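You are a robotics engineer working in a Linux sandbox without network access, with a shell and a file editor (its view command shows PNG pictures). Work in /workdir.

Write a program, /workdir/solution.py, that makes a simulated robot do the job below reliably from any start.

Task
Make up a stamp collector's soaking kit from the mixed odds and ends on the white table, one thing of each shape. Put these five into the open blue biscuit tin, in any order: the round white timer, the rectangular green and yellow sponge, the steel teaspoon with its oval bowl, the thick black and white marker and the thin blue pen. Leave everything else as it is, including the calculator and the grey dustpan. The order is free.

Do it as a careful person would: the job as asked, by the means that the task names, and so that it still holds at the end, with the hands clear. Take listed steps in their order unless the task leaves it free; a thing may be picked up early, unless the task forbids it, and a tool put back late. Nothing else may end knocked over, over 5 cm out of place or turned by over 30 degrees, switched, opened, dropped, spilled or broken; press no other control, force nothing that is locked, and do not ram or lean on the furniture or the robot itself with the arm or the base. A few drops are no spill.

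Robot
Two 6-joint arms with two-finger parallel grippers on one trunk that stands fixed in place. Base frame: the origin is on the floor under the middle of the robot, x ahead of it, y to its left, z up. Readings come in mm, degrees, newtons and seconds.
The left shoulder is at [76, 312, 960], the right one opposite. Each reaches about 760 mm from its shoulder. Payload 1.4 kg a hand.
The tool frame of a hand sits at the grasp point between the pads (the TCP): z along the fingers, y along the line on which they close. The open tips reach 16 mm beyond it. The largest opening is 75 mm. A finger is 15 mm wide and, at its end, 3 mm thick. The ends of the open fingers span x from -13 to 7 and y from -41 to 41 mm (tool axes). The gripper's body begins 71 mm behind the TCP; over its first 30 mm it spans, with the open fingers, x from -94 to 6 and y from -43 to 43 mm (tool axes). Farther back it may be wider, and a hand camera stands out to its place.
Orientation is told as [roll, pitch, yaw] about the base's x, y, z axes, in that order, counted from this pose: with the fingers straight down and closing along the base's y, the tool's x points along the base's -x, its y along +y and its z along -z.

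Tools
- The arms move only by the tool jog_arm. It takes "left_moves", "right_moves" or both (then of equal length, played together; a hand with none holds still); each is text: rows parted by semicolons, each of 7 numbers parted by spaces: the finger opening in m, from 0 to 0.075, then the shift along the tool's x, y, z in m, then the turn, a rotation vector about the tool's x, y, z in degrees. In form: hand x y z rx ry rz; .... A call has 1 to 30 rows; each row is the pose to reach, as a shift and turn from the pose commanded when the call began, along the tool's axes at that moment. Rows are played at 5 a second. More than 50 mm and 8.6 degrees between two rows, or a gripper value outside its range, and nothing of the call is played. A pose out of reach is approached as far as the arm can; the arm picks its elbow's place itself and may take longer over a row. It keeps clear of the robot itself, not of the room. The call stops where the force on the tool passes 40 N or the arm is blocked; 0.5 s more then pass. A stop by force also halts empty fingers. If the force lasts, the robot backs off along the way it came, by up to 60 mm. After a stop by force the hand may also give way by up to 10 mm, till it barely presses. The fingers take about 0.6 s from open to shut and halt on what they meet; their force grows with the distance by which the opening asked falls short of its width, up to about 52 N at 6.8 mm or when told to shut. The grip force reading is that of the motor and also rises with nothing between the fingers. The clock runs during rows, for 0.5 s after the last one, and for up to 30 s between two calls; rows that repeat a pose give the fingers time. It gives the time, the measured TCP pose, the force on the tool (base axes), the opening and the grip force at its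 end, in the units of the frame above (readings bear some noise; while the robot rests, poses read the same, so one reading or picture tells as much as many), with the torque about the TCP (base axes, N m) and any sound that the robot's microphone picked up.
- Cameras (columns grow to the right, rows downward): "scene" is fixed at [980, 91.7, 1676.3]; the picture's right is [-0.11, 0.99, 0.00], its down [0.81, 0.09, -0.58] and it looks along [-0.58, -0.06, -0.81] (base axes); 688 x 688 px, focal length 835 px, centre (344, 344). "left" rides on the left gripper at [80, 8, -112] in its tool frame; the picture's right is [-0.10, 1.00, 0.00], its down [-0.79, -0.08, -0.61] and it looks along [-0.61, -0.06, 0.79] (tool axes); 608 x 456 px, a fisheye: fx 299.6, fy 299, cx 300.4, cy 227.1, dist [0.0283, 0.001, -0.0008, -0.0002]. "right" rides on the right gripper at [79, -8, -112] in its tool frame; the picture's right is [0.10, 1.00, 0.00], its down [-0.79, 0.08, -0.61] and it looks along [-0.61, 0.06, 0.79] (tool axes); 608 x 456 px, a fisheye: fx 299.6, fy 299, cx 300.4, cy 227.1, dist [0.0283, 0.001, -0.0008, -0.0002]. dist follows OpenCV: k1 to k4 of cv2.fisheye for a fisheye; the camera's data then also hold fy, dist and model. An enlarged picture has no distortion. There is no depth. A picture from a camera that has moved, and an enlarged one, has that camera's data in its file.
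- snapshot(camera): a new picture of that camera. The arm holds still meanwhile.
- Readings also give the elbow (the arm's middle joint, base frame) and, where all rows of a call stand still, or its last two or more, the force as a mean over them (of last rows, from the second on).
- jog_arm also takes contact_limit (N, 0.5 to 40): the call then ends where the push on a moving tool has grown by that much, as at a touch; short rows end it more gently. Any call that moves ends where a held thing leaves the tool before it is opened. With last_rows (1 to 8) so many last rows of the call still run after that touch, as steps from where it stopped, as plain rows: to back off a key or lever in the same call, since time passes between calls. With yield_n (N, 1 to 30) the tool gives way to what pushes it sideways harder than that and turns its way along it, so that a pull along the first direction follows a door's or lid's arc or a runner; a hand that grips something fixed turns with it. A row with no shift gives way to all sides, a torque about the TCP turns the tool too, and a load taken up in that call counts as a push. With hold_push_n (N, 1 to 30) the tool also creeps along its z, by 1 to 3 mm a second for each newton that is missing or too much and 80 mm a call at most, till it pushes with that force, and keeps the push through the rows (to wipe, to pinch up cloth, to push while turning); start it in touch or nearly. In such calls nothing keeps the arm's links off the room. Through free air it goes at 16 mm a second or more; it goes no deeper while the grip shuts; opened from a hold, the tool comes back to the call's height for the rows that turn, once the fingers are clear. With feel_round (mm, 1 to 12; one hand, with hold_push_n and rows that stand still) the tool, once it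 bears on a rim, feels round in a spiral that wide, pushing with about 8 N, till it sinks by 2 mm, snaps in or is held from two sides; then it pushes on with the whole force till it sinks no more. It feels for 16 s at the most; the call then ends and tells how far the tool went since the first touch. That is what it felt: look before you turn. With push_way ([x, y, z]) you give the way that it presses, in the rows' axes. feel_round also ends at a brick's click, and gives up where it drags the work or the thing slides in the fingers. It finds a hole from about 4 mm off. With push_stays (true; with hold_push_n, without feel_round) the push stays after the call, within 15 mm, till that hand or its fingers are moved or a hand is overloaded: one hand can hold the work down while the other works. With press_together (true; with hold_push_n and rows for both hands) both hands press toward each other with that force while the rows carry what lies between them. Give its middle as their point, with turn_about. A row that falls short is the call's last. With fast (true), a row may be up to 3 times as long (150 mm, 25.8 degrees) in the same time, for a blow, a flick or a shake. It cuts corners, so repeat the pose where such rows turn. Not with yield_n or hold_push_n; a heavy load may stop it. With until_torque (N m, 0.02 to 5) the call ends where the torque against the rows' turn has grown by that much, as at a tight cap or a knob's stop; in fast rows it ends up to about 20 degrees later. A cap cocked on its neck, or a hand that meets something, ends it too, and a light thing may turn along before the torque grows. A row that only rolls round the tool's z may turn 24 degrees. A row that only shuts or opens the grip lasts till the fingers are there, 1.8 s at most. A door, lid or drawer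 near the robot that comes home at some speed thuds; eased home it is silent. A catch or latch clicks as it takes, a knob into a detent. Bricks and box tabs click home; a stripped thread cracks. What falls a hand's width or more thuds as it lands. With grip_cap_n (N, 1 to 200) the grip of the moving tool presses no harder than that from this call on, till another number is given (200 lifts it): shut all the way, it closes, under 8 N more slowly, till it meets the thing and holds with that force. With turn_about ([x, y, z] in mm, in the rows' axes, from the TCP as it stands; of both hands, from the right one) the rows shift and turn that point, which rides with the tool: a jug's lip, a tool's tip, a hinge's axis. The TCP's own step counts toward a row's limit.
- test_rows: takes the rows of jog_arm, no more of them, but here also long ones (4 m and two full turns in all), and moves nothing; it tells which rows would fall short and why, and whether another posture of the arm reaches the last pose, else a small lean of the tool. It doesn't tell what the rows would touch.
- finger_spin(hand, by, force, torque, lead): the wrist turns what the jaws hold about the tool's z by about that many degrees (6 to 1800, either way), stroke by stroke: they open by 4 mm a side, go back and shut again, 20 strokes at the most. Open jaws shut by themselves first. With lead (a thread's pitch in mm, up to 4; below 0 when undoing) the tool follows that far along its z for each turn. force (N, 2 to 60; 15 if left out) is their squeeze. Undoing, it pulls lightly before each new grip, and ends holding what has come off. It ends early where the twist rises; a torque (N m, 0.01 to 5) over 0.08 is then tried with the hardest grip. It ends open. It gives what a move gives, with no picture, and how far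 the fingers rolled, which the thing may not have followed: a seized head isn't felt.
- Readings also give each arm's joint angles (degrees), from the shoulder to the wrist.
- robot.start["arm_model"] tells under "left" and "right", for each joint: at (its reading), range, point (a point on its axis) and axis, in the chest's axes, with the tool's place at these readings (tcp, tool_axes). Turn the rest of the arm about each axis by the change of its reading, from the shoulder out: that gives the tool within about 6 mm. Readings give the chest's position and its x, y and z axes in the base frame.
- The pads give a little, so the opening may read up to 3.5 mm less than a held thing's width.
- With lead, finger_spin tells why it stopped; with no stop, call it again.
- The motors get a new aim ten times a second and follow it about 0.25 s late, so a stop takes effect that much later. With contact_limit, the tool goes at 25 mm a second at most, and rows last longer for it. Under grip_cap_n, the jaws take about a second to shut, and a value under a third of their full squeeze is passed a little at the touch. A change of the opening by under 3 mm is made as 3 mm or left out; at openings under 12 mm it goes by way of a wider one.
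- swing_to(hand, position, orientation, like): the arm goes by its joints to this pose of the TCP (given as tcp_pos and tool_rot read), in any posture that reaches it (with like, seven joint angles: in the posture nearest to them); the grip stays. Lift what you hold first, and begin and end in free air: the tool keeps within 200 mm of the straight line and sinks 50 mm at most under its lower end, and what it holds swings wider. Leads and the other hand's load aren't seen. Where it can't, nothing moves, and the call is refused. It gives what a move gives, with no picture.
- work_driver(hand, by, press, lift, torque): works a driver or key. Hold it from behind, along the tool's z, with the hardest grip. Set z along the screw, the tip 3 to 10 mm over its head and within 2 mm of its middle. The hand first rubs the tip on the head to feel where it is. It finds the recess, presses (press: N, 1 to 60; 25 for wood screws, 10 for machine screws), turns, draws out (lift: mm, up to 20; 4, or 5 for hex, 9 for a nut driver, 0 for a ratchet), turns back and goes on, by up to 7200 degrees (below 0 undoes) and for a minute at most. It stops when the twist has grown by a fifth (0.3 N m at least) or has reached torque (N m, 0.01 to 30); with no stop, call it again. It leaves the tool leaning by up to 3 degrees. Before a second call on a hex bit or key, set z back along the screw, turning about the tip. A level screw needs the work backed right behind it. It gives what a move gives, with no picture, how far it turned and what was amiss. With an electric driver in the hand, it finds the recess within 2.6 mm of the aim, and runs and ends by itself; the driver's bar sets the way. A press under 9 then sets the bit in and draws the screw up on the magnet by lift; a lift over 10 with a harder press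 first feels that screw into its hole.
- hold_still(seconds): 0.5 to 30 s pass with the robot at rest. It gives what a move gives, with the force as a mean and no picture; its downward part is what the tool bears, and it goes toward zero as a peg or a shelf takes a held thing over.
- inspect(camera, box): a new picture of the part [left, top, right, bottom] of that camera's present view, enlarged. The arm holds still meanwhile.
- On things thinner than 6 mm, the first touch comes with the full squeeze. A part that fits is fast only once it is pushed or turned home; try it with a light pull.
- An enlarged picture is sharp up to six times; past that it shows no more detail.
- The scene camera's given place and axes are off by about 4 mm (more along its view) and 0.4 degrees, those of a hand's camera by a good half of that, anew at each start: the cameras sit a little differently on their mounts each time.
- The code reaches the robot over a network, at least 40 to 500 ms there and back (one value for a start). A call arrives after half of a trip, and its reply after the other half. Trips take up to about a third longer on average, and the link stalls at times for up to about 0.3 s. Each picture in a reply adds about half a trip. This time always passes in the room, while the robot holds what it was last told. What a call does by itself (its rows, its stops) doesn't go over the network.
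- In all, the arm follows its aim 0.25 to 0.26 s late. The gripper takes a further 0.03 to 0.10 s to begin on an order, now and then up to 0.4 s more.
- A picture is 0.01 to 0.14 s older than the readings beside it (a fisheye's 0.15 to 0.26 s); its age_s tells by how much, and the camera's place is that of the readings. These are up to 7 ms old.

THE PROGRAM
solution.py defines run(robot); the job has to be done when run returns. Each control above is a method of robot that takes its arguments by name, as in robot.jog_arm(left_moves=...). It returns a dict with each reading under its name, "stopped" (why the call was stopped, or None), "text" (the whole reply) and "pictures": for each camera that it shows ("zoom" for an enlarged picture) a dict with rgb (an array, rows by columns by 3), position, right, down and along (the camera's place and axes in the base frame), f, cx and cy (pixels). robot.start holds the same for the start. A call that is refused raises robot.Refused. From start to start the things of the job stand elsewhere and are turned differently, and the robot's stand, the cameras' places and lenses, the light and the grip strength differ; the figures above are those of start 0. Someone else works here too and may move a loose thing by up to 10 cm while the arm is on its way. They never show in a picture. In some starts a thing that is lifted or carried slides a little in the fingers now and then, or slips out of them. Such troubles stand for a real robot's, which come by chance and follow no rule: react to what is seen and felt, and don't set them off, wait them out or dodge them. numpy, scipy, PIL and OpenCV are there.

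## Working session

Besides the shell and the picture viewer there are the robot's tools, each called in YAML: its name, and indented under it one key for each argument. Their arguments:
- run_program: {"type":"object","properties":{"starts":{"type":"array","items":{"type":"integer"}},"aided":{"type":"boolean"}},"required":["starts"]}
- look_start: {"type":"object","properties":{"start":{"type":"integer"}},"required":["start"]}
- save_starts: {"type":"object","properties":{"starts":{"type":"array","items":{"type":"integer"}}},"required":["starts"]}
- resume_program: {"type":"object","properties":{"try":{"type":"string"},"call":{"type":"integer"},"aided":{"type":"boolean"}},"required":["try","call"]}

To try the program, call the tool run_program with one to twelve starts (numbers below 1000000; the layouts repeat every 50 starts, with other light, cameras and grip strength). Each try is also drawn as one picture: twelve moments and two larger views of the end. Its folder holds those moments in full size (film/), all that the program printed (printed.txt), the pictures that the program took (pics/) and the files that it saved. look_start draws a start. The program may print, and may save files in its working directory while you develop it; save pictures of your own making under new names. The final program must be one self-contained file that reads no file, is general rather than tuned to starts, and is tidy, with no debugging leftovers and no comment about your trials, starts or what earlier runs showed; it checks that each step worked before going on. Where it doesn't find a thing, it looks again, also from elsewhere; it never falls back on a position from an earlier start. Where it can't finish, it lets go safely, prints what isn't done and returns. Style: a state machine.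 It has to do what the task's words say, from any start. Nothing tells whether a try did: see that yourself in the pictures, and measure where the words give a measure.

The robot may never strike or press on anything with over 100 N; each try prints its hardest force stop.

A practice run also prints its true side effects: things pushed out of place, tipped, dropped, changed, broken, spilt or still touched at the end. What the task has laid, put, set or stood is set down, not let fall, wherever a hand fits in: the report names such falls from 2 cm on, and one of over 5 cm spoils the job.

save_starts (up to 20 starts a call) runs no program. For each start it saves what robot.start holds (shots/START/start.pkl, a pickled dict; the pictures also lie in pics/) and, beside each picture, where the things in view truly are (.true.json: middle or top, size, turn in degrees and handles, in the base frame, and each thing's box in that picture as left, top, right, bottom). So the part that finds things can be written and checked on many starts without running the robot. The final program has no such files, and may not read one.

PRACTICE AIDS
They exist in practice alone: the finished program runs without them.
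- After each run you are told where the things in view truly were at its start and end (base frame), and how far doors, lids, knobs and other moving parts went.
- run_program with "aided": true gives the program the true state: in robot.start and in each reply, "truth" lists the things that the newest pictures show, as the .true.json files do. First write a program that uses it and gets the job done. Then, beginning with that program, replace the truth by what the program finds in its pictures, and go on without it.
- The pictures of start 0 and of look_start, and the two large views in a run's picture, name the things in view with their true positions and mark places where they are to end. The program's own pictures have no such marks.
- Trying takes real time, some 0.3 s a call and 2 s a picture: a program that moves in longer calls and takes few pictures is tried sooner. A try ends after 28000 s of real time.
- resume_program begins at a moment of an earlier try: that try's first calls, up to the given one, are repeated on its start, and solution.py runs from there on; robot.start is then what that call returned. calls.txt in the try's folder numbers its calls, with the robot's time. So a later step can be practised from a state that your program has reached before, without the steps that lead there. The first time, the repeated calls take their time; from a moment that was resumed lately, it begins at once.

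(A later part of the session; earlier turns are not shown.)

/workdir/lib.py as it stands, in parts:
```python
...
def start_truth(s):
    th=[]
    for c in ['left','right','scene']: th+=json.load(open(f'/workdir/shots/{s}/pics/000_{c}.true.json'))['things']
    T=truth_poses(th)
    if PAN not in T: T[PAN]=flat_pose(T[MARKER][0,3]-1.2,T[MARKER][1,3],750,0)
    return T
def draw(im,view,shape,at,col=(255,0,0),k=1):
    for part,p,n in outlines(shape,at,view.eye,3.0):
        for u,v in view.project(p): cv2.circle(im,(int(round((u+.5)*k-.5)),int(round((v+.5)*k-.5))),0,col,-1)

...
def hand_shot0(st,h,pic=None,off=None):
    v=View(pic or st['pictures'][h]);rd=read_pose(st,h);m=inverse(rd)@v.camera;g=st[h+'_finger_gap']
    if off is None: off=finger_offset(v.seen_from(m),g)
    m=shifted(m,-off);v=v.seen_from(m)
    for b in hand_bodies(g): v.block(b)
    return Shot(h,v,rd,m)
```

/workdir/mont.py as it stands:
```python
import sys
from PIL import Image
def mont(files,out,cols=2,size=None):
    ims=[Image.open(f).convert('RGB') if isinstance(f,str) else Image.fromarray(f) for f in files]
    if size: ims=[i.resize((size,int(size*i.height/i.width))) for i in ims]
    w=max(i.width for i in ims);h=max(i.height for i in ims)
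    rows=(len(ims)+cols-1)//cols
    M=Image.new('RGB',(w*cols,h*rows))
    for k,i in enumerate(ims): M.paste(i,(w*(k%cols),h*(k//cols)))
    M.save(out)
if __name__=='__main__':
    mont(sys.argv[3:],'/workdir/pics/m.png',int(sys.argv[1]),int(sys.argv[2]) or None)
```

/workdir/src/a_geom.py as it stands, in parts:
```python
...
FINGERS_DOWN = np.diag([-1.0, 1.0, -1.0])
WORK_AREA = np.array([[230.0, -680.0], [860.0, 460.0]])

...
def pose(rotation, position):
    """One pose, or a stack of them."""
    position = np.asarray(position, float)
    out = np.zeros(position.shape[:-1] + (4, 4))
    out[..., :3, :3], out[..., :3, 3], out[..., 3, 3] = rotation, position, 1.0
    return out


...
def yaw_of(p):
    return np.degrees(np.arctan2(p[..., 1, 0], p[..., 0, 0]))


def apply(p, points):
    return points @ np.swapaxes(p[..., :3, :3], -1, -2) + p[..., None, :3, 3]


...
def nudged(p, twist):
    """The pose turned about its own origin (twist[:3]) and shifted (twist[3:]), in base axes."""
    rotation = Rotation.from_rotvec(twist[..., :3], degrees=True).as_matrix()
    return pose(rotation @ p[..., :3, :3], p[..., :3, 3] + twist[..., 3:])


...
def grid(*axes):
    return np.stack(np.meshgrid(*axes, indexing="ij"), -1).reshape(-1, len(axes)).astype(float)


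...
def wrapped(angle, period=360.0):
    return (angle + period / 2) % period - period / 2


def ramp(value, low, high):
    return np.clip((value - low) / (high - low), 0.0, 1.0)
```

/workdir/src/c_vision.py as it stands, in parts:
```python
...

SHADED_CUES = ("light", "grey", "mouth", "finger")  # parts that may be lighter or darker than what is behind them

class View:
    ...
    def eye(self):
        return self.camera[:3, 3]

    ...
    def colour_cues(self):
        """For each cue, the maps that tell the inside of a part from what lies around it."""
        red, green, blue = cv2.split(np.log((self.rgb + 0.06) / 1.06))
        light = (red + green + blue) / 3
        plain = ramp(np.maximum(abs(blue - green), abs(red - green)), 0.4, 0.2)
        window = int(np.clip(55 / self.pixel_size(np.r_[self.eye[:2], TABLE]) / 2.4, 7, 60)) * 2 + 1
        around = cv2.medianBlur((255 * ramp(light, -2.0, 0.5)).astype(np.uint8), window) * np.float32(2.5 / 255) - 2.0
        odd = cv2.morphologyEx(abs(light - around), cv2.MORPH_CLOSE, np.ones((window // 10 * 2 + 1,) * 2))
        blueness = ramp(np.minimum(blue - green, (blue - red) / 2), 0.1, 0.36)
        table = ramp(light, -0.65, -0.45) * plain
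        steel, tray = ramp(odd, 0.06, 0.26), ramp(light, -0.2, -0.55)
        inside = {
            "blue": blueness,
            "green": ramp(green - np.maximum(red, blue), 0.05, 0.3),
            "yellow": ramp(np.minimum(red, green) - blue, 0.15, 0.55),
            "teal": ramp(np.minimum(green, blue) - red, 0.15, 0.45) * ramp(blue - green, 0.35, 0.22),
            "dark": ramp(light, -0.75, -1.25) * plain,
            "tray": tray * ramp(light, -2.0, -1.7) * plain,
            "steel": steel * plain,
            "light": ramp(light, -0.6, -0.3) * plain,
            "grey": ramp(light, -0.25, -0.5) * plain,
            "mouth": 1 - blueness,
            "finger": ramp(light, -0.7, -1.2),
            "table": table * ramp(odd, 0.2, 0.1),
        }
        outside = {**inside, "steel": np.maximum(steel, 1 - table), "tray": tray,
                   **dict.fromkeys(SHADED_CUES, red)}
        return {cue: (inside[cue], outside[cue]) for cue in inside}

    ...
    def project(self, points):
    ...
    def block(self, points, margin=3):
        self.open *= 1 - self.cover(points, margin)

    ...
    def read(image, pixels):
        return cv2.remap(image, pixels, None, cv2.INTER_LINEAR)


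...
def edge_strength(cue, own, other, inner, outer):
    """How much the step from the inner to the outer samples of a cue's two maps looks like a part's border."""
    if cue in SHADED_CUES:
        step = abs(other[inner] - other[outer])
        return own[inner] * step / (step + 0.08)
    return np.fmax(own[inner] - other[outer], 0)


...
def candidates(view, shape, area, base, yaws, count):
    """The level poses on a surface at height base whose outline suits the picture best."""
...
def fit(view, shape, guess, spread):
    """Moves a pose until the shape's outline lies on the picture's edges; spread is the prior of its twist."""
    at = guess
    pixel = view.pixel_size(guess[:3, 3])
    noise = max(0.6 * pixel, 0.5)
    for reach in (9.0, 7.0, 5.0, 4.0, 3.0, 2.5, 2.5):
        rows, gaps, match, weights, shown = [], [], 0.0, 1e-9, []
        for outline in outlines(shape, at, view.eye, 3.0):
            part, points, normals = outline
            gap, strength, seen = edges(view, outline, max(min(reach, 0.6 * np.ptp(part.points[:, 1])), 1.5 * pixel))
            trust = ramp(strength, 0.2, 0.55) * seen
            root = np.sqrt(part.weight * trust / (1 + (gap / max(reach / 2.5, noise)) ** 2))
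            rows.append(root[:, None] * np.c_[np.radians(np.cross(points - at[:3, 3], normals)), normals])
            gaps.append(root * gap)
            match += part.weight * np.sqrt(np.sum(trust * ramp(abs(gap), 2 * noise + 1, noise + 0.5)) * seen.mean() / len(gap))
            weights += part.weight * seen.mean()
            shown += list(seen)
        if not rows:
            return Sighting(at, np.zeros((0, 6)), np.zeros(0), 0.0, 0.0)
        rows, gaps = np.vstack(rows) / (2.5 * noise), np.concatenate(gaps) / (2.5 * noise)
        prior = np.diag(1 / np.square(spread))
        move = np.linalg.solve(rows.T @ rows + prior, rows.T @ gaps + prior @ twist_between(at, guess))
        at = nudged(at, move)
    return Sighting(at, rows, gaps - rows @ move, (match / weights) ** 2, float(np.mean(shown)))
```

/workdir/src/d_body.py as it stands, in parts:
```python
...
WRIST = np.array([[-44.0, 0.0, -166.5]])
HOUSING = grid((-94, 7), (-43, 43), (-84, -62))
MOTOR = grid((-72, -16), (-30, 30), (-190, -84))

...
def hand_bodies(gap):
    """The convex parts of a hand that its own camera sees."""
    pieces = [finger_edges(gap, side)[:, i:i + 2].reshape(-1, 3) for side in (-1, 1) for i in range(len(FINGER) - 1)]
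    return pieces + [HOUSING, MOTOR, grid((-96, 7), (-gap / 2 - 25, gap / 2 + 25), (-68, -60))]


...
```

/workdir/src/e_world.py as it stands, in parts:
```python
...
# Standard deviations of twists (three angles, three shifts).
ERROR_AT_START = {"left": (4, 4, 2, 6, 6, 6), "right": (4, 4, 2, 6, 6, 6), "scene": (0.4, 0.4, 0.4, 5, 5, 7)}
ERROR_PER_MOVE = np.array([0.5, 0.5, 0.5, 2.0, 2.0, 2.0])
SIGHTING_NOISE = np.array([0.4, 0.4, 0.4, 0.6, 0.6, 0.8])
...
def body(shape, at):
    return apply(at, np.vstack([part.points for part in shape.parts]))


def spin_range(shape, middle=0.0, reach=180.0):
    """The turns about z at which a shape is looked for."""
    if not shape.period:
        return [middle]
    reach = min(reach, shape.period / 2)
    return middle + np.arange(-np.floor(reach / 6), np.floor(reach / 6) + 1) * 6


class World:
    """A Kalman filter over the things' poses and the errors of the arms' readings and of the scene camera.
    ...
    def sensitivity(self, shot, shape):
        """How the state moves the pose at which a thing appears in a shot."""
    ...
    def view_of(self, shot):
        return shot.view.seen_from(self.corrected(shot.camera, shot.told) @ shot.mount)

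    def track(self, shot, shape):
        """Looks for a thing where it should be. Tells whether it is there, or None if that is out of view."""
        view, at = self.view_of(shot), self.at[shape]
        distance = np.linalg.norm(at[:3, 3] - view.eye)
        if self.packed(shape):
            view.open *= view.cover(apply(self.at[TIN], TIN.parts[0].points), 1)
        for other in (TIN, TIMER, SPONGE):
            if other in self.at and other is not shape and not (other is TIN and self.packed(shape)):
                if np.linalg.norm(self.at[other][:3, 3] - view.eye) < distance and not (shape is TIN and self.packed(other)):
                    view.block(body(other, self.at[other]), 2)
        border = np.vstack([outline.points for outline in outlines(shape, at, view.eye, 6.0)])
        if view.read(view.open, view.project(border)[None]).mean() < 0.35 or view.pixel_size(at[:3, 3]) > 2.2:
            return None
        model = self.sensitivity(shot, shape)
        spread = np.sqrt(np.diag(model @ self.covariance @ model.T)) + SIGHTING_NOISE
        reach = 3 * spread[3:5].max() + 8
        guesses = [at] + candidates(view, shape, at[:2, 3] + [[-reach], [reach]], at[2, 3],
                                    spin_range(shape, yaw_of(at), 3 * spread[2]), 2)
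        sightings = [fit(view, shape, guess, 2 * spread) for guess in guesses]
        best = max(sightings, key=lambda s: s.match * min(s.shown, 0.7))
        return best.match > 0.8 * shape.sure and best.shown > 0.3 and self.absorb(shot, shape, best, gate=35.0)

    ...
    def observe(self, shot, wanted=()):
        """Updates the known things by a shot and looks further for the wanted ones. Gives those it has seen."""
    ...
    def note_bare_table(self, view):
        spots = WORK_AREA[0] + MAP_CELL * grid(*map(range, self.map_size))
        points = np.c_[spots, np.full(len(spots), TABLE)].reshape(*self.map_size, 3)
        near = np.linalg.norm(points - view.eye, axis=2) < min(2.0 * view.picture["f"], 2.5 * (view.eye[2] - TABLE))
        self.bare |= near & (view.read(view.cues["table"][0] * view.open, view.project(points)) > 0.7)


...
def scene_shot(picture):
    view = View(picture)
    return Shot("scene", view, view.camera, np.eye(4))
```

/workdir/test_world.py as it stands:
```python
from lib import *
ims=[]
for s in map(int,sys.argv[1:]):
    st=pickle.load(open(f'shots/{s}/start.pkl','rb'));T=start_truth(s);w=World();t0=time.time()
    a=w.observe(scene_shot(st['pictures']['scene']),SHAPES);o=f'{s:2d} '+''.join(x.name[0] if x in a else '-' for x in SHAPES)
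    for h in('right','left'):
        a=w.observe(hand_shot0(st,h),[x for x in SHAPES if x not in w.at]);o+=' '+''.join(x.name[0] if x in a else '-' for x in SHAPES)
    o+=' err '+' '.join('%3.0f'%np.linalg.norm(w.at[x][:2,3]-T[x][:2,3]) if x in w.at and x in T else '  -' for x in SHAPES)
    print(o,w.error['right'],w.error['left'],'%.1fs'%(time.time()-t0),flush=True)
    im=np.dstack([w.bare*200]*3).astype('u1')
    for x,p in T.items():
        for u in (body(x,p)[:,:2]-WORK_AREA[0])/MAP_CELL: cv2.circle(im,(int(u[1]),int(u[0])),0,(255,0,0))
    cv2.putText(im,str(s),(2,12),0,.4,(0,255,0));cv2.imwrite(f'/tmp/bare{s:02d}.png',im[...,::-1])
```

View /workdir/pics/m.png

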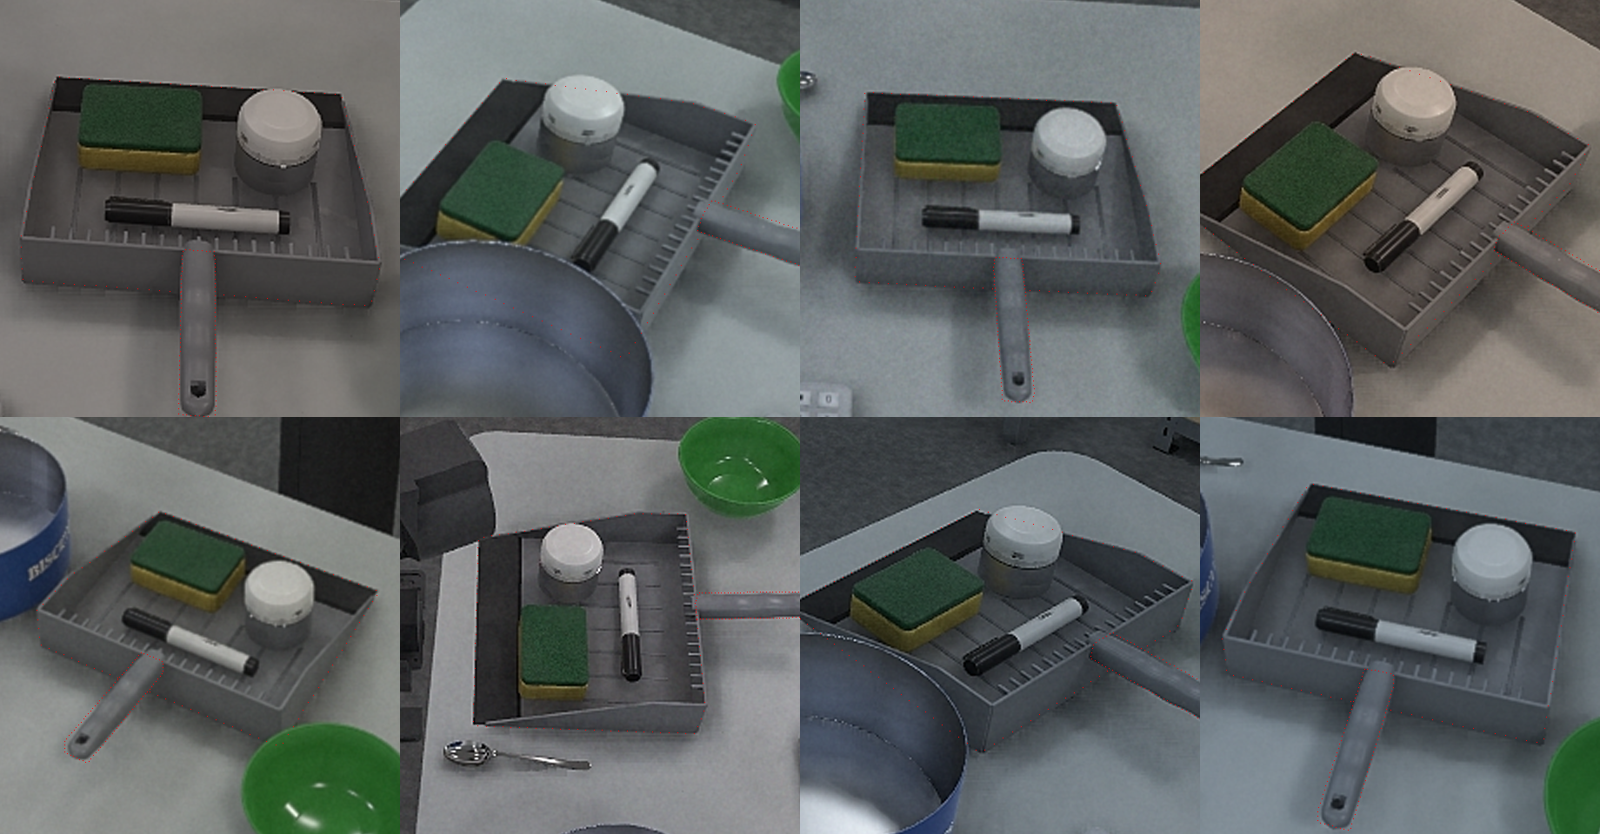

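```bash
cd /workdir && python3 - <<'EOF'
p='src/c_vision.py';s=open(p).read()
s=s.replace('("light", "grey", "mouth", "finger")','("light", "grey", "tray", "mouth", "finger")')
s=s.replace('''        steel, tray = ramp(odd, 0.06, 0.26), ramp(light, -0.2, -0.55)
''','''        steel = ramp(odd, 0.06, 0.26)
''')
s=s.replace('''"tray": tray * ramp(light, -2.0, -1.7) * plain,''','''"tray": ramp(light, -0.15, -0.4) * ramp(light, -2.0, -1.7) * plain,''')
s=s.replace('''"table": table * ramp(odd, 0.2, 0.1),''','''"table": ramp(light, -0.42, -0.3) * plain * ramp(odd, 0.2, 0.1),''')
s=s.replace('''1 - table), "tray": tray,
                   **dict''','''1 - table), **dict''')
open(p,'w').write(s)
p='src/e_world.py';s=open(p).read()
s=s.replace('"left": (4, 4, 2, 6, 6, 6), "right": (4, 4, 2, 6, 6, 6)','"left": (3.5, 3.5, 3, 5, 5, 5), "right": (3.5, 3.5, 3, 5, 5, 5)')
a=s.index('        model = self.sensitivity(shot, shape)\n        spread');b=s.index('        best = max(sightings, key=lambda s: s.match * min(s.shown, 0.7))')
s=s[:a]+'''        sightings = [fit(view, shape, guess, spread) for guess, spread in self.guesses(shot, view, shape)]
'''+s[b:]
s=s.replace('''    def track(self''','''    def guesses(self, shot, view, shape):
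        """Likely apparent poses of a known thing, each with the spread that is left about it."""
        at, model = self.at[shape], self.sensitivity(shot, shape)
        doubt = model @ self.covariance @ model.T + np.diag(SIGHTING_NOISE ** 2)
        ray = at[:3, 3] - view.eye
        level = np.c_[np.zeros((3, 2)), [0, 0, 1], np.eye(3, 2) * [[1], [1], [0]], np.r_[-ray[:2] / ray[2], 0]]
        level = level if shape.period else level[:2]
        expected = level @ doubt @ level.T
        gain = np.linalg.solve(expected + 2 * np.eye(len(level)), level @ doubt).T
        spread = 2 * np.sqrt(np.diag(doubt))
        yield at, spread
        reach = 3 * np.sqrt(np.diag(expected)[:2, None].T) + 8
        for found in candidates(view, shape, at[:2, 3] + [[-1], [1]] * reach, at[2, 3],
                                spin_range(shape, yaw_of(at), 1.5 * spread[2]), 2):
            offset = np.r_[found[:2, 3] - at[:2, 3], wrapped(yaw_of(found) - yaw_of(at))]
            yield nudged(at, gain @ offset[:len(level)]), spread

    def track(self''')
s=s.replace('''        self.bare |= near & (view.read(view.cues["table"][0] * view.open, view.project(points)) > 0.7)
''','''        light = near & (view.read(view.cues["table"][0] * view.open, view.project(points)) > 0.7)
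        _, patches = cv2.connectedComponents(cv2.erode(light.astype(np.uint8), np.ones((3, 3))))
        if patches.any():
            widest = patches == np.bincount(patches[patches > 0]).argmax()
            self.bare |= cv2.dilate(widest.astype(np.uint8), np.ones((3, 3))) > 0
''')
open(p,'w').write(s)
EOF
(python3 test_world.py $(seq 0 14) > /tmp/a.txt 2>&1 & python3 test_world.py $(seq 15 29) > /tmp/b.txt 2>&1; wait); cat /tmp/a.txt /tmp/b.txt | cut -c1-130; python3 mont.py 5 0 /tmp/bare*.png
```

```text
 0 bstmpd-t bst-p--t -s---d-- err   2   3   3   3   1   3   -   3 [-3.6  2.8 -0.9  1.5 -5.6 -2.2] [ 1.  -2.2 -1.2  2.5  0.6  0.1] 
 1 bstmpdj- b------t -------- err   5   6   6   6   5   5   -   2 [ 0.3  1.2 -0.4 -1.2  0.3  1.3] [0. 0. 0. 0. 0. 0.] 6.5s
 2 bstmpd-- b---p--t -------- err   4   2   3   4   2   8   -   2 [ 1.9  1.9  1.4 -1.4 -1.6  1.7] [0. 0. 0. 0. 0. 0.] 7.0s
 3 bstmpdjt bst-p--t -s------ err   5   7   7   6   6   4   -   6 [ 1.1 -0.4 -0.6  1.3  2.   1.3] [ 1.6 -3.2 -1.2 -0.1  3.  -0.7] 
 4 bstmpdj- bst-pd-t -s------ err   1   1   1   0   2   2   -   1 [-0.7  0.4 -0.9  1.8  0.1 -1.7] [ 1.9  2.2 -1.4 -1.   0.8 -0.6] 
 5 bstmpdj- b-t-p--t -------- err   5   4   5   5   4   9   -   9 [-1.5 -0.6 -1.   1.9 -1.7 -0.6] [0. 0. 0. 0. 0. 0.] 6.0s
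 6 bstmpdj- b---p--t -st--d-- err   8   8   5   7   7  13   -   6 [-0.7 -0.7  1.1  0.8 -0.3  0.8] [-1.4  1.   2.5 -3.6  1.5  3.9] 
 7 bstmpdj- b-t-pd-t -s------ err   7   8   6   7   7   6   -   6 [-1.2 -2.8 -0.5  3.   0.5  0.6] [-1.4  0.2  1.2 -0.1 -1.1 -0.2] 
 8 bstmpdjt b---p--t -------- err   4   6   5   5   5   3   -   4 [-3.5  1.1  6.8 -1.7 -0.7  0.5] [0. 0. 0. 0. 0. 0.] 5.3s
 9 bstmpdjt b---p--- -s------ err   4   7   6   5   5   7   - 286 [-2.5  2.2 -0.1 -0.9 -1.2  1.3] [-1.1 -3.2  1.6  0.5  0.8  0. ] 
10 bstmpdj- b-t-p--- -s------ err   3   2   3   2   5   6   -   - [ 2.3  3.6 -2.2 -0.9 -1.6  0.6] [-1.9 -0.3  0.2  0.4 -0.2 -0.1] 
11 bstmpdj- bstmpd-- -st--d-- err   3   4   3   3   3   5   -   - [-1.2 -2.2  2.   1.8  0.8 -0.4] [-1.7  2.  -0.1  1.6 -1.6 -2.4] 
12 bstmpdjt bst-pd-t -s------ err   4   4   4   4   5   3   -   5 [-1.9 -1.6 -1.3  2.8  0.7 -0.3] [ 0.1  1.2 -0.4 -0.3 -1.7 -0.7] 
13 bstmpdj- b-t-pd-t -st----- err   6   9   8   8   6   8   -   6 [-1.2 -0.7 -0.6  0.8 -1.2  2.1] [-2.6  1.9  5.4  0.8 -3.5 -1.5] 
14 bstmpdj- b-t----- -s------ err   4   2   3   3   5   2   -   - [-1.5  1.6  2.   1.5 -0.5  0.5] [ 1.9 -0.6  0.8  0.2  0.6 -0.3] 
15 bstmpdj- bstmp--t -st----t err   5   6   6   6   4  12   -   5 [-0.7 -3.5 -1.9  2.7  1.8 -0.7] [ 2.   2.6 -6.4  1.5 -0.5 -0.3] 
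16 bstmpdj- bst----t -st--d-t err   1   2   2   1   3   3   -   3 [-2.5  3.7  2.5  1.5 -0.3  0.7] [-1.8  0.6  0.1  0.5  1.7  0.2] 
17 bstmpdj- bst-pd-t -------- err   4   4   4   4   4   4   3   4 [-3.   0.4  2.1  2.4  1.8  0.5] [0. 0. 0. 0. 0. 0.] 6.1s
18 bstmpdj- bst-pd-t -stm-d-- err   1   2   1   2   3   2   -   3 [-2.9  5.9 -0.4 -1.8 -8.8 -4.2] [ 2.3 -3.6 -1.   1.8  5.2 -0.9] 
19 bstmpdj- b------t -------- err   4   4   5   5   4   7   -   1 [ 0.3  2.1 -3.1 -1.9 -1.   1.8] [0. 0. 0. 0. 0. 0.] 6.1s
20 bstmpdjt -------t -------- err   4   3   4   4   4   5   -   8 [-4.4 -1.2  3.   1.9 -1.5  0.3] [0. 0. 0. 0. 0. 0.] 5.4s
21 bstmpdj- bstmpd-t -s------ err   4   4   6   6   2   6   5   3 [-2.6  2.8  0.8  5.1 -3.2 -0.2] [-1.   3.9 -1.9  0.2 -4.2  0.4] 
22 bstmpdjt b-t-pd-t -st----- err   3   5   4   4   2   5   -   4 [-0.2 -1.5  0.9  1.5 -1.3  4.2] [-0.9 -3.1 -0.5  0.7  3.2  0.2] 
23 bstmpd-- b-t-p--t --t--d-- err   9  10   8   9  10 393   -   9 [-0.9 -1.7  0.2 -0.7  2.6  1. ] [-5.1  2.1  1.4  3.3 -6.2 -5.8] 
24 bstmpdj- bst-p--t -st----- err   4   4   2   3   5 375   -   4 [-1.1  2.8 -2.4 -1.9 -1.3  0.5] [-2.   1.7  0.2  1.4 -1.7 -0.9] 
25 bstmpdj- bst-p--t -s------ err   2   3   3   3   2   2   2   1 [-1.2 -0.4  2.6  1.7  0.3 -1.2] [ 1.  -2.5 -1.8  0.1  1.  -0.3] 
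26 bstmpd-- b-t-p--t -s------ err   6   5   6   6   5  11   -   6 [-0.4  4.2  1.1  2.2  0.3 -0.2] [ 2.   3.9 -4.9 -2.1  0.3 -1.1] 
27 bstmpd-t b-t-p--- -s------ err   3   5   3   4   2   5   - 207 [-0.9 -0.   1.1 -0.2  1.8 -0.6] [-0.2  1.7 -0.5 -0.1 -1.2 -0.3] 
28 bstmpdj- bstmpd-t -s------ err   5   5   5   5   5   5   8   5 [-0.5 -1.1 -2.3 -0.7  1.9  0.4] [-0.8  0.9  2.5  0.4  0.2 -1.1] 
29 bstmpdj- bst-p--t -st--d-- err   4   4   2   4   5   3   -   5 [-0.6  3.5 -1.3 -2.7 -1.6 -0.7] [ 0.1  1.1  2.  -2.7 -0.2  4.3] 
```

View /workdir/pics/m.png

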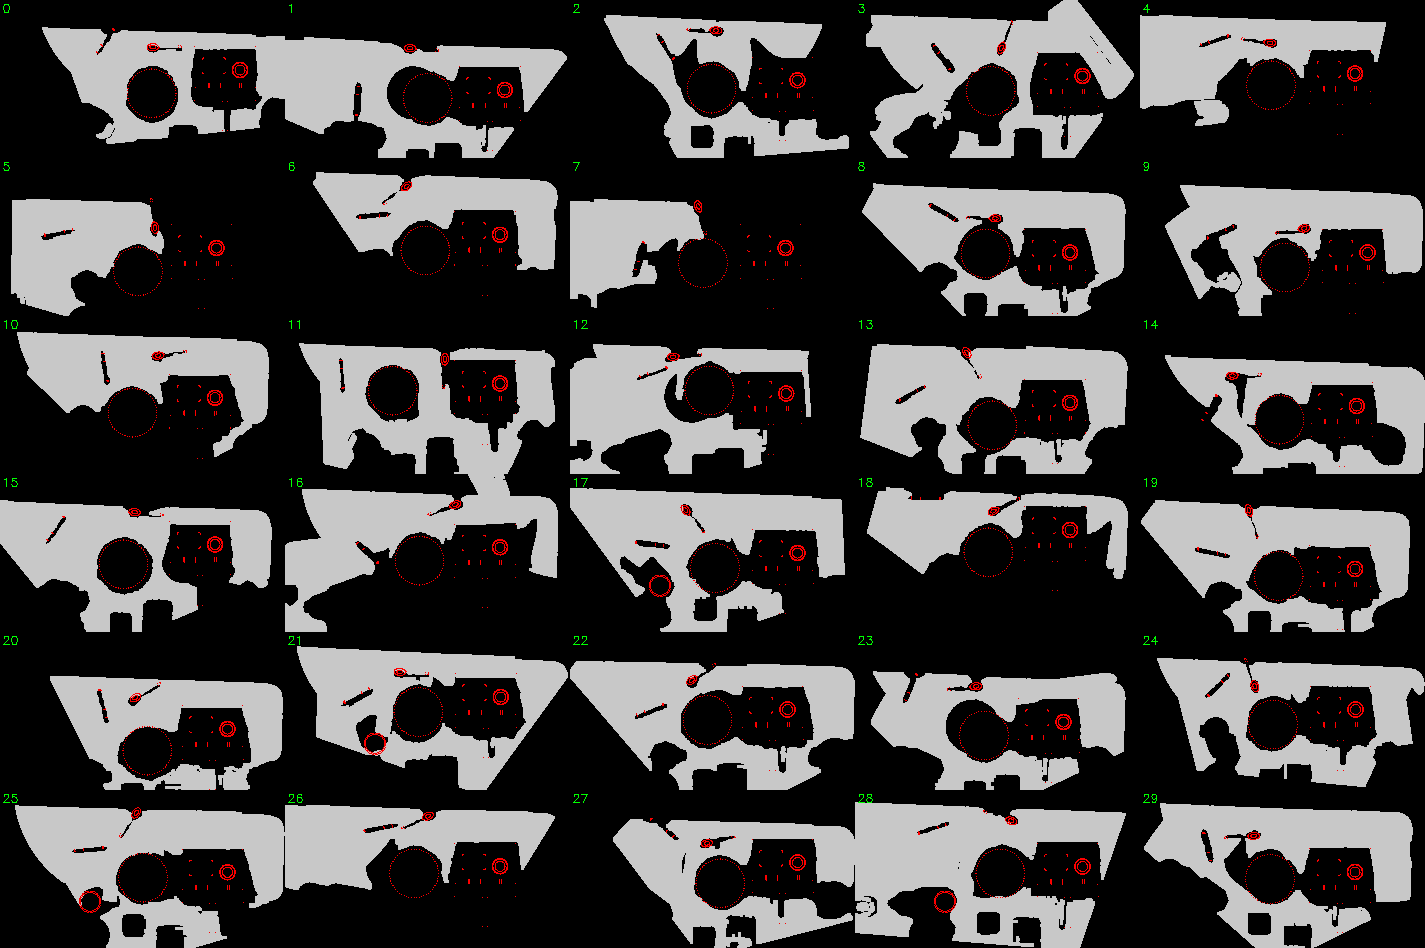

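```bash
cd /workdir && python3 - <<'EOF'
p='src/c_vision.py';s=open(p).read()
s=s.replace('("light", "grey", "tray", "mouth", "finger")','("light", "grey", "mouth", "finger")')
s=s.replace('''        steel = ramp(odd, 0.06, 0.26)
''','''        steel, tray = ramp(odd, 0.06, 0.26), 3 * ramp(light, -0.05, -0.85)
''')
s=s.replace('''"tray": ramp(light, -0.15, -0.4) * ramp(light, -2.0, -1.7) * plain,''','''"tray": tray * plain,''')
s=s.replace('''1 - table), **dict''','''1 - table), "tray": tray, **dict''')
s=s.replace("return np.fmax(own[inner] - other[outer], 0)","return np.clip(own[inner] - other[outer], 0, 1)")
open(p,'w').write(s)
EOF
cat > v2.py <<'EOF'
from lib import *
from mont import mont
ims=[]
for s in (9,27,20,10,14,11):
    st=pickle.load(open(f'shots/{s}/start.pkl','rb'));T=start_truth(s);w=World()
    sh=scene_shot(st['pictures']['scene']);w.observe(sh,SHAPES)
    if s in (9,27):
        im=sh.view.picture['rgb'].copy();draw(im,w.view_of(sh),SPOON,w.at[SPOON]) if SPOON in w.at else 0;ims.append(im)
    else:
        sh=hand_shot0(st,'right');w.observe(sh);v=w.view_of(sh);im=v.picture['rgb'].copy();im[v.open<.5]//=2
        for x in T: draw(im,v,x,T[x])
        f=fit(v,SPOON,T[SPOON],[2,2,10,10,10,3]);print(s,f.match,f.shown)
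        ims.append(im)
mont(ims,'pics/m.png',3,600)
EOF
python3 v2.py
```

```text
20 0.49075396021169754 1.0
10 0.4583959425078291 1.0
14 0.487931052675119 0.6862745098039216
11 0.6585821511629643 0.3625
```

View /workdir/pics/m.png

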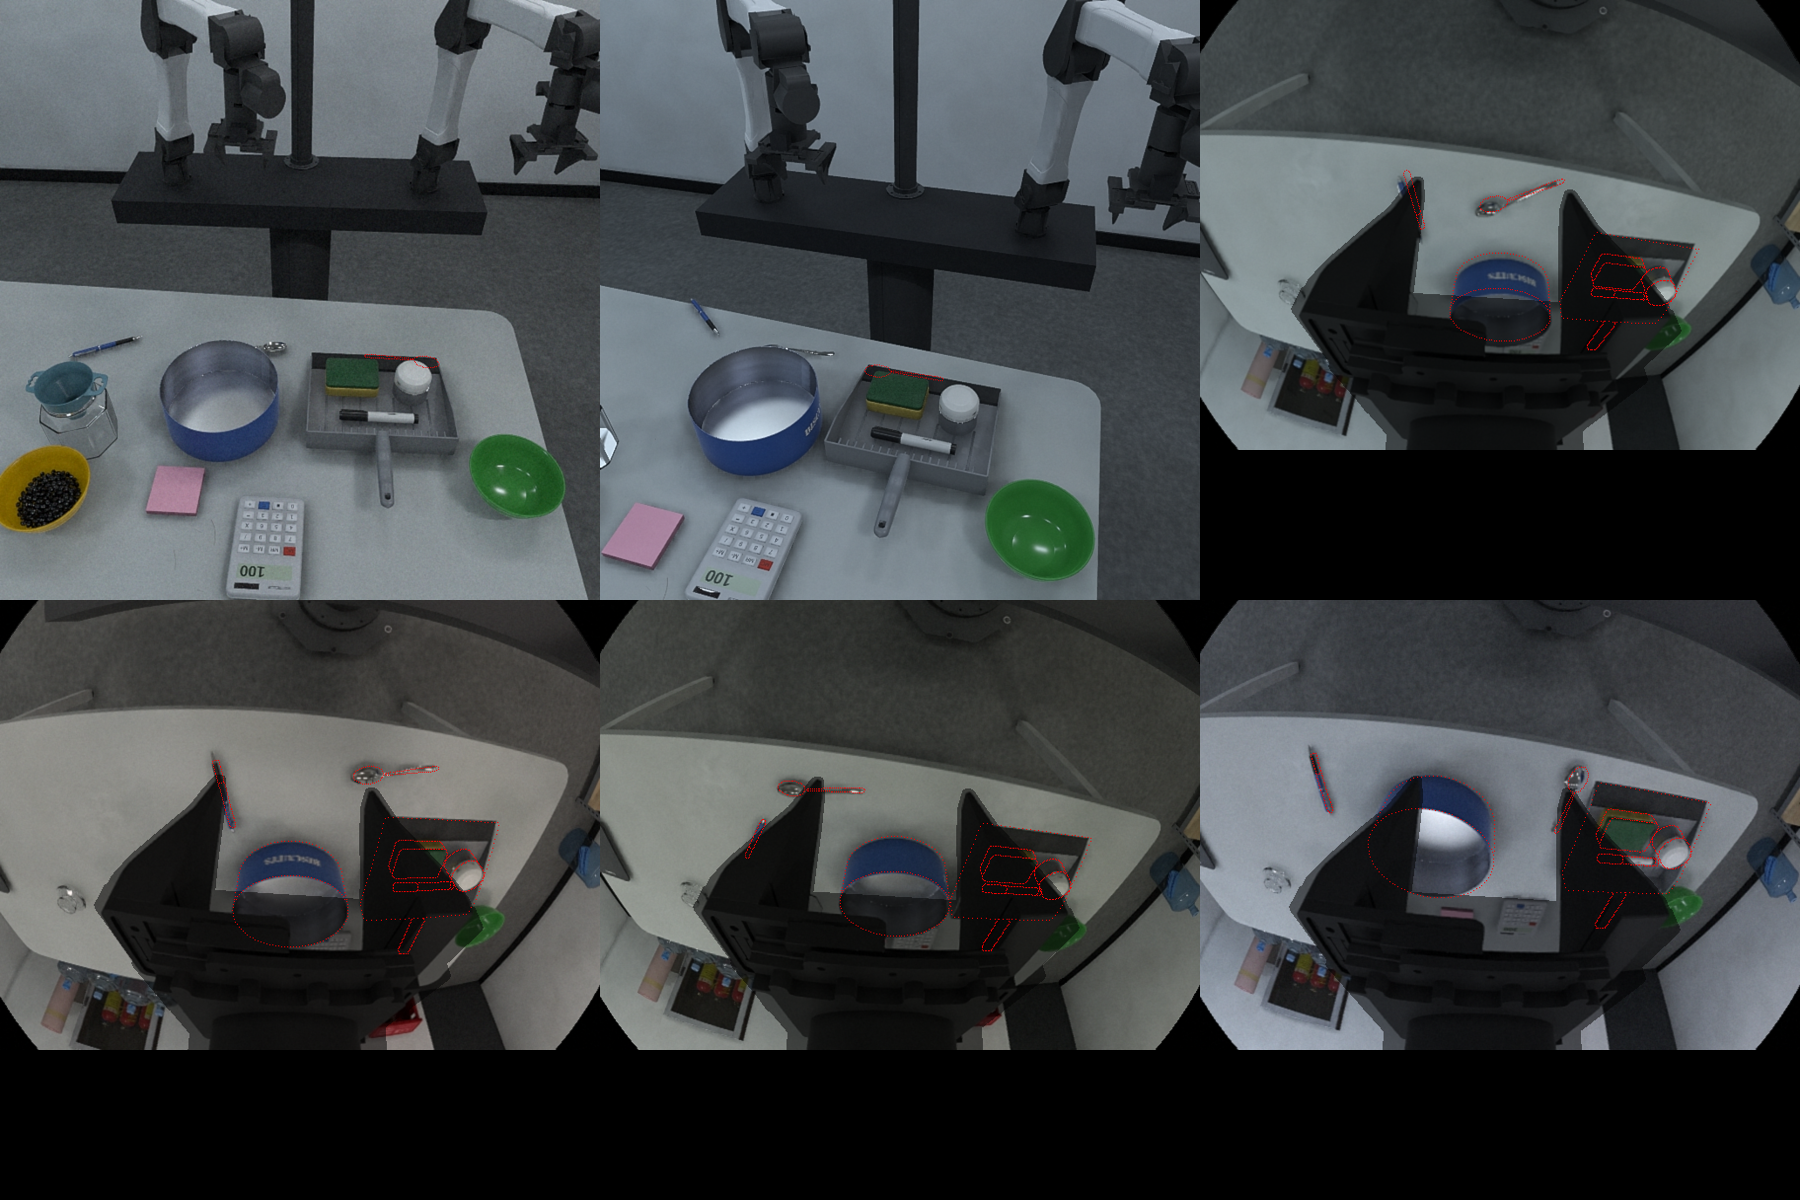

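```bash
cd /workdir && python3 - <<'EOF'
p='src/d_body.py';s=open(p).read()
s=s.replace('''    return pieces + [HOUSING, MOTOR, grid((-96, 7), (-gap / 2 - 25, gap / 2 + 25), (-68, -60))]
''','''    cuts = np.linspace(-1, 1, 6) * max(gap / 2 + 25, 45)
    return pieces + [grid((-96, 7), cuts[i:i + 2], (-84, -63)) for i in range(5)] + [MOTOR]
''').replace('''HOUSING = grid((-94, 7), (-43, 43), (-84, -62))
''','')
open(p,'w').write(s)
EOF
cat > v3.py <<'EOF'
from lib import *
for s in map(int,sys.argv[1:]):
    st=pickle.load(open(f'shots/{s}/start.pkl','rb'));T=start_truth(s);w=World();o=f'{s:2d}'
    for sh in (scene_shot(st['pictures']['scene']),hand_shot0(st,'right')):
        w.observe(sh,[x for x in SHAPES[:-1] if x not in w.at]);v=w.view_of(sh)
        for x,at in w.at.items():
            for part in x.parts: v.block(apply(at,part.points),1)
        S=[fit(v,SPOON,g,(2,2,20,20,20,2)) for g in candidates(v,SPOON,WORK_AREA,750,spin_range(SPOON),6)]
        good=[x for x in S if np.linalg.norm(x.pose[:2,3]-T[SPOON][:2,3])<22 and abs(wrapped(yaw_of(x.pose)-yaw_of(T[SPOON])))<15]
        bad=sorted([x for x in S if np.linalg.norm(x.pose[:2,3]-T[SPOON][:2,3])>22 and x.shown>.5],key=lambda x:-x.match)
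        o+=' | '+('%.2f sh %.2f'%max((x.match,x.shown) for x in good) if good else '    none    ')+' bad '+(' %.2f sh %.2f (%4d %4d)'%(bad[0].match,bad[0].shown,*bad[0].pose[:2,3]) if bad else ' '*25)
    print(o,'pan %.0f'%np.linalg.norm(w.at[PAN][:2,3]-T[PAN][:2,3]) if PAN in w.at else 'NOPAN',flush=True)
EOF
(python3 v3.py $(seq 0 14) > /tmp/a.txt 2>&1 & python3 v3.py $(seq 15 29) > /tmp/b.txt 2>&1; wait); cat /tmp/a.txt /tmp/b.txt
```

```text
 0 | 0.57 sh 1.00 bad  0.59 sh 0.53 ( 407 -249) | 0.45 sh 0.81 bad  0.52 sh 1.00 ( 773 -612) pan 28
 1 | 0.38 sh 1.00 bad  0.47 sh 0.52 ( 632 -381) | 0.64 sh 1.00 bad  0.53 sh 1.00 ( 333 -623) pan 3
 2 |     none     bad  0.43 sh 1.00 ( 578 -346) | 0.68 sh 1.00 bad  0.67 sh 1.00 ( 752 -634) pan 7
 3 | 0.63 sh 1.00 bad  0.42 sh 1.00 ( 432 -652) | 0.71 sh 1.00 bad  0.51 sh 1.00 ( 755 -629) pan 2
 4 | 0.45 sh 1.00 bad  0.49 sh 1.00 ( 396 -183) | 0.71 sh 1.00 bad  0.66 sh 1.00 ( 749 -674) pan 2
 5 | 0.39 sh 1.00 bad  0.40 sh 0.56 ( 543 -449) | 0.61 sh 1.00 bad  0.53 sh 1.00 ( 347 -621) pan 8
 6 | 0.53 sh 1.00 bad  0.37 sh 0.85 ( 425 -312) | 0.68 sh 1.00 bad  0.55 sh 1.00 ( 756 -685) pan 11
 7 | 0.48 sh 1.00 bad  0.39 sh 0.62 ( 545 -129) | 0.76 sh 1.00 bad  0.52 sh 0.90 ( 346 -634) pan 7
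 8 | 0.78 sh 0.87 bad  0.49 sh 0.94 ( 467 -230) | 0.66 sh 1.00 bad  0.65 sh 1.00 ( 787 -671) pan 6
 9 |     none     bad  0.53 sh 0.89 ( 654 -319) | 0.67 sh 1.00 bad  0.49 sh 1.00 ( 772 -681) pan 13
10 | 0.47 sh 1.00 bad  0.36 sh 0.99 ( 841 -104) | 0.34 sh 1.00 bad  0.54 sh 1.00 ( 762 -687) pan 6
11 | 0.42 sh 1.00 bad  0.65 sh 0.81 ( 778 -237) |     none     bad  0.62 sh 1.00 ( 803 -681) pan 8
12 | 0.55 sh 1.00 bad  0.36 sh 1.00 ( 794 -654) | 0.66 sh 1.00 bad  0.44 sh 1.00 ( 775 -664) pan 4
13 | 0.49 sh 1.00 bad  0.38 sh 0.96 ( 860 -110) | 0.59 sh 1.00 bad  0.58 sh 1.00 ( 804 -685) pan 10
14 | 0.47 sh 0.67 bad  0.48 sh 0.83 ( 700 -351) | 0.48 sh 0.70 bad  0.60 sh 1.00 ( 834 -668) pan 10
15 | 0.43 sh 1.00 bad  0.66 sh 0.52 ( 457 -441) | 0.58 sh 1.00 bad  0.42 sh 0.56 ( 754 -640) pan 8
16 | 0.51 sh 1.00 bad  0.36 sh 0.88 ( 665 -460) | 0.74 sh 1.00 bad  0.45 sh 1.00 ( 755 -685) pan 3
17 | 0.45 sh 0.75 bad  0.36 sh 0.56 ( 522 -349) | 0.67 sh 1.00 bad  0.45 sh 1.00 ( 719 -662) pan 4
18 |     none     bad  0.36 sh 1.00 ( 334   -8) | 0.61 sh 1.00 bad  0.42 sh 0.93 ( 417  239) NOPAN
19 | 0.45 sh 1.00 bad  0.37 sh 1.00 ( 825  -75) | 0.61 sh 1.00 bad  0.25 sh 1.00 ( 406  388) pan 3
20 | 0.70 sh 1.00 bad  0.36 sh 1.00 ( 843  -87) | 0.62 sh 1.00 bad  0.56 sh 0.91 ( 340 -624) pan 8
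21 | 0.40 sh 0.60 bad  0.42 sh 0.51 ( 452 -225) | 0.64 sh 1.00 bad  0.51 sh 1.00 ( 722 -666) pan 8
22 | 0.69 sh 1.00 bad  0.40 sh 1.00 ( 759  -27) | 0.44 sh 0.92 bad  0.58 sh 1.00 ( 810 -623) pan 2
23 | 0.47 sh 1.00 bad  0.39 sh 1.00 ( 460 -267) | 0.66 sh 0.78 bad  0.49 sh 0.95 ( 336 -681) pan 7
24 | 0.49 sh 0.77 bad  0.51 sh 0.58 ( 461 -365) | 0.73 sh 1.00 bad  0.38 sh 0.72 ( 488 -216) pan 6
25 | 0.50 sh 1.00 bad  0.43 sh 0.87 ( 842  -47) | 0.62 sh 1.00 bad  0.50 sh 1.00 ( 723 -659) pan 1
26 | 0.47 sh 1.00 bad  0.38 sh 1.00 ( 623 -419) | 0.63 sh 1.00 bad  0.44 sh 1.00 ( 752 -677) pan 12
27 |     none     bad  0.37 sh 0.80 ( 810   58) | 0.45 sh 1.00 bad  0.60 sh 0.87 ( 293 -602) pan 4
28 | 0.44 sh 1.00 bad  0.40 sh 0.87 ( 807   53) | 0.61 sh 1.00 bad  0.52 sh 1.00 ( 749 -629) pan 4
29 | 0.51 sh 0.51 bad  0.33 sh 0.85 ( 564 -443) | 0.75 sh 1.00 bad  0.48 sh 1.00 ( 747 -686) pan 3
```

```bash
cd /workdir && python3 - <<'EOF'
p='src/a_geom.py';s=open(p).read()
s=s.replace("[[230.0, -680.0], [860.0, 460.0]]","[[230.0, -570.0], [820.0, 440.0]]");open(p,'w').write(s)
p='src/c_vision.py';s=open(p).read()
s=s.replace("for reach in (9.0, 7.0, 5.0, 4.0, 3.0, 2.5, 2.5):","for reach in (16.0, 12.0)[:int(shape.size[1] // 90)] + (9.0, 7.0, 5.0, 4.0, 3.0, 2.5, 2.5):");open(p,'w').write(s)
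EOF
cat > v4.py <<'EOF'
from lib import *
import lib
for s in map(int,sys.argv[1:]):
    st=pickle.load(open(f'shots/{s}/start.pkl','rb'));T=start_truth(s);w=World();o=f'{s:2d}'
    sh=scene_shot(st['pictures']['scene']);w.observe(sh,SHAPES[:4]);v=w.view_of(sh)
    red,green,blue=cv2.split(np.log((v.rgb+.06)/1.06));light=(red+green+blue)/3;plain=ramp(np.maximum(abs(blue-green),abs(red-green)),.4,.2)
    for x in (TIN,TIMER,SPONGE): v.block(body(x,w.at[x]),1)
    sh_=w.at[MARKER][:2,3]-T[MARKER][:2,3]
    for k,(a,b,g) in enumerate([(-.2,-.55,1),(-.1,-.7,2),(-.05,-.85,3)]):
        t=g*ramp(light,a,b);v.cues['tray']=(t*plain*ramp(light,-2.4,-2.0),t)
        S=[fit(v,PAN,g,(1,1,20,20,20,1)) for g in candidates(v,PAN,WORK_AREA,750,spin_range(PAN),4)]
        S.sort(key=lambda x:-x.match*min(x.shown,.7))
        if not S: o+=' | none';continue
        d=S[0].pose[:2,3]-T[PAN][:2,3]-sh_
        o+=' | %.2f/%.2f %4.0f %4.0f %4.1f'%(S[0].match,max([x.match for x in S if np.linalg.norm(x.pose[:2,3]-S[0].pose[:2,3])>30]+[0]),*d,wrapped(yaw_of(S[0].pose)-yaw_of(T[PAN])))
    print(o,flush=True)
EOF
(python3 v4.py $(seq 0 14) > /tmp/a.txt 2>&1 & python3 v4.py $(seq 15 29) > /tmp/b.txt 2>&1; wait); cat /tmp/a.txt /tmp/b.txt
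```

```text
 0 | 0.48/0.29    3   -2  0.4 | 0.54/0.34    3   -2  0.3 | 0.55/0.39    4   -2  0.3
 1 | 0.45/0.26   -4    1  0.8 | 0.55/0.23   -5    1  0.9 | 0.58/0.25   -5    1  0.9
 2 | 0.33/0.26   10   -1 -0.7 | 0.53/0.27    5   -0 -0.4 | 0.66/0.27    5   -1 -0.2
 3 | 0.59/0.17   -2    1  0.1 | 0.72/0.28   -2    2  0.0 | 0.73/0.28   -2    2  0.0
 4 | 0.70/0.28   -1    4 -0.1 | 0.86/0.31   -1    3  0.0 | 0.91/0.37   -1    3  0.0
 5 | 0.51/0.22    2   -2  0.1 | 0.62/0.32    3   -2  0.1 | 0.68/0.37    3   -2  0.1
 6 | 0.58/0.14    1   -4  0.2 | 0.67/0.27    1   -4  0.2 | 0.68/0.14   -1   -5  0.3
 7 | 0.65/0.35   -1    2  0.2 | 0.81/0.40   -1    2  0.3 | 0.83/0.45   -1    2  0.3
 8 | 0.49/0.17   -0   -3 -0.0 | 0.64/0.24   -0   -3 -0.1 | 0.74/0.44   -0   -3 -0.2
 9 | 0.22/0.19  -47    2 179.9 | 0.63/0.29    5   -1  0.3 | 0.38/0.34    7   -7 -2.8
10 | 0.49/0.15    1   -3  0.2 | 0.61/0.18    1   -3  0.1 | 0.66/0.44    1   -3  0.1
11 | 0.60/0.17   -1   -4  0.1 | 0.90/0.32   -1   -3 -0.1 | 0.92/0.33   -1   -3 -0.1
12 | 0.55/0.24   -1    2  0.1 | 0.78/0.32   -1    2  0.1 | 0.83/0.36   -1    2  0.1
13 | 0.49/0.19    2   -2  0.7 | 0.60/0.23    2   -2  0.5 | 0.64/0.25    2   -2  0.6
14 | 0.25/0.23    7    9  3.5 | 0.37/0.22    4    8  3.0 | 0.64/0.17    5    2 -0.4
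15 | 0.49/0.22    2   -2 -0.2 | 0.56/0.29    3   -0 -0.5 | 0.57/0.31    3   -0 -0.5
16 | 0.49/0.21   -1    2  0.2 | 0.66/0.19   -1    3 -0.3 | 0.74/0.23   -2    2  0.4
17 | 0.49/0.25  -15   -1 -0.1 | 0.32/0.31    4   -3 -1.8 | 0.39/0.34    4   -5 -2.4
18 | 0.58/0.15    3   -4 -0.2 | 0.69/0.13    4   -4  0.1 | 0.72/0.17    4   -4  0.1
19 | 0.56/0.25   -0   -3 -0.2 | 0.65/0.22    0   -3 -0.3 | 0.67/0.23   -0   -3 -0.3
20 | 0.68/0.30   -1   -3  0.1 | 0.84/0.42   -1   -3  0.1 | 0.89/0.35   -1   -3  0.1
21 | 0.48/0.19    3   -2 -0.1 | 0.60/0.22    4   -2  0.1 | 0.70/0.31    4   -3  0.0
22 | 0.55/0.17   -0   -3  0.1 | 0.66/0.27   -0   -3 -0.1 | 0.70/0.27   -0   -3 -0.1
23 | 0.44/0.28    0    1 -0.0 | 0.55/0.33    3    1 -0.3 | 0.57/0.37    3    1 -0.3
24 | 0.45/0.19    4   -2  0.2 | 0.59/0.24    5   -2  0.1 | 0.62/0.31    5   -2  0.1
25 | 0.67/0.31   -0   -3  0.1 | 0.82/0.39    0   -3  0.0 | 0.88/0.37    0   -3  0.1
26 | 0.53/0.20   -3    3  0.7 | 0.61/0.24   -3    2  1.0 | 0.60/0.25   -3    2  1.2
27 | 0.40/0.25   32   -1  0.2 | 0.61/0.35    4   -1 -0.0 | 0.70/0.41    5   -1 -0.1
28 | 0.60/0.22   -1    1 -0.3 | 0.72/0.35   -1    2 -0.3 | 0.75/0.25   -1    2 -0.3
29 | 0.46/0.20    3    1 -0.3 | 0.55/0.29    4    1 -0.3 | 0.64/0.31    4    1 -0.3
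```

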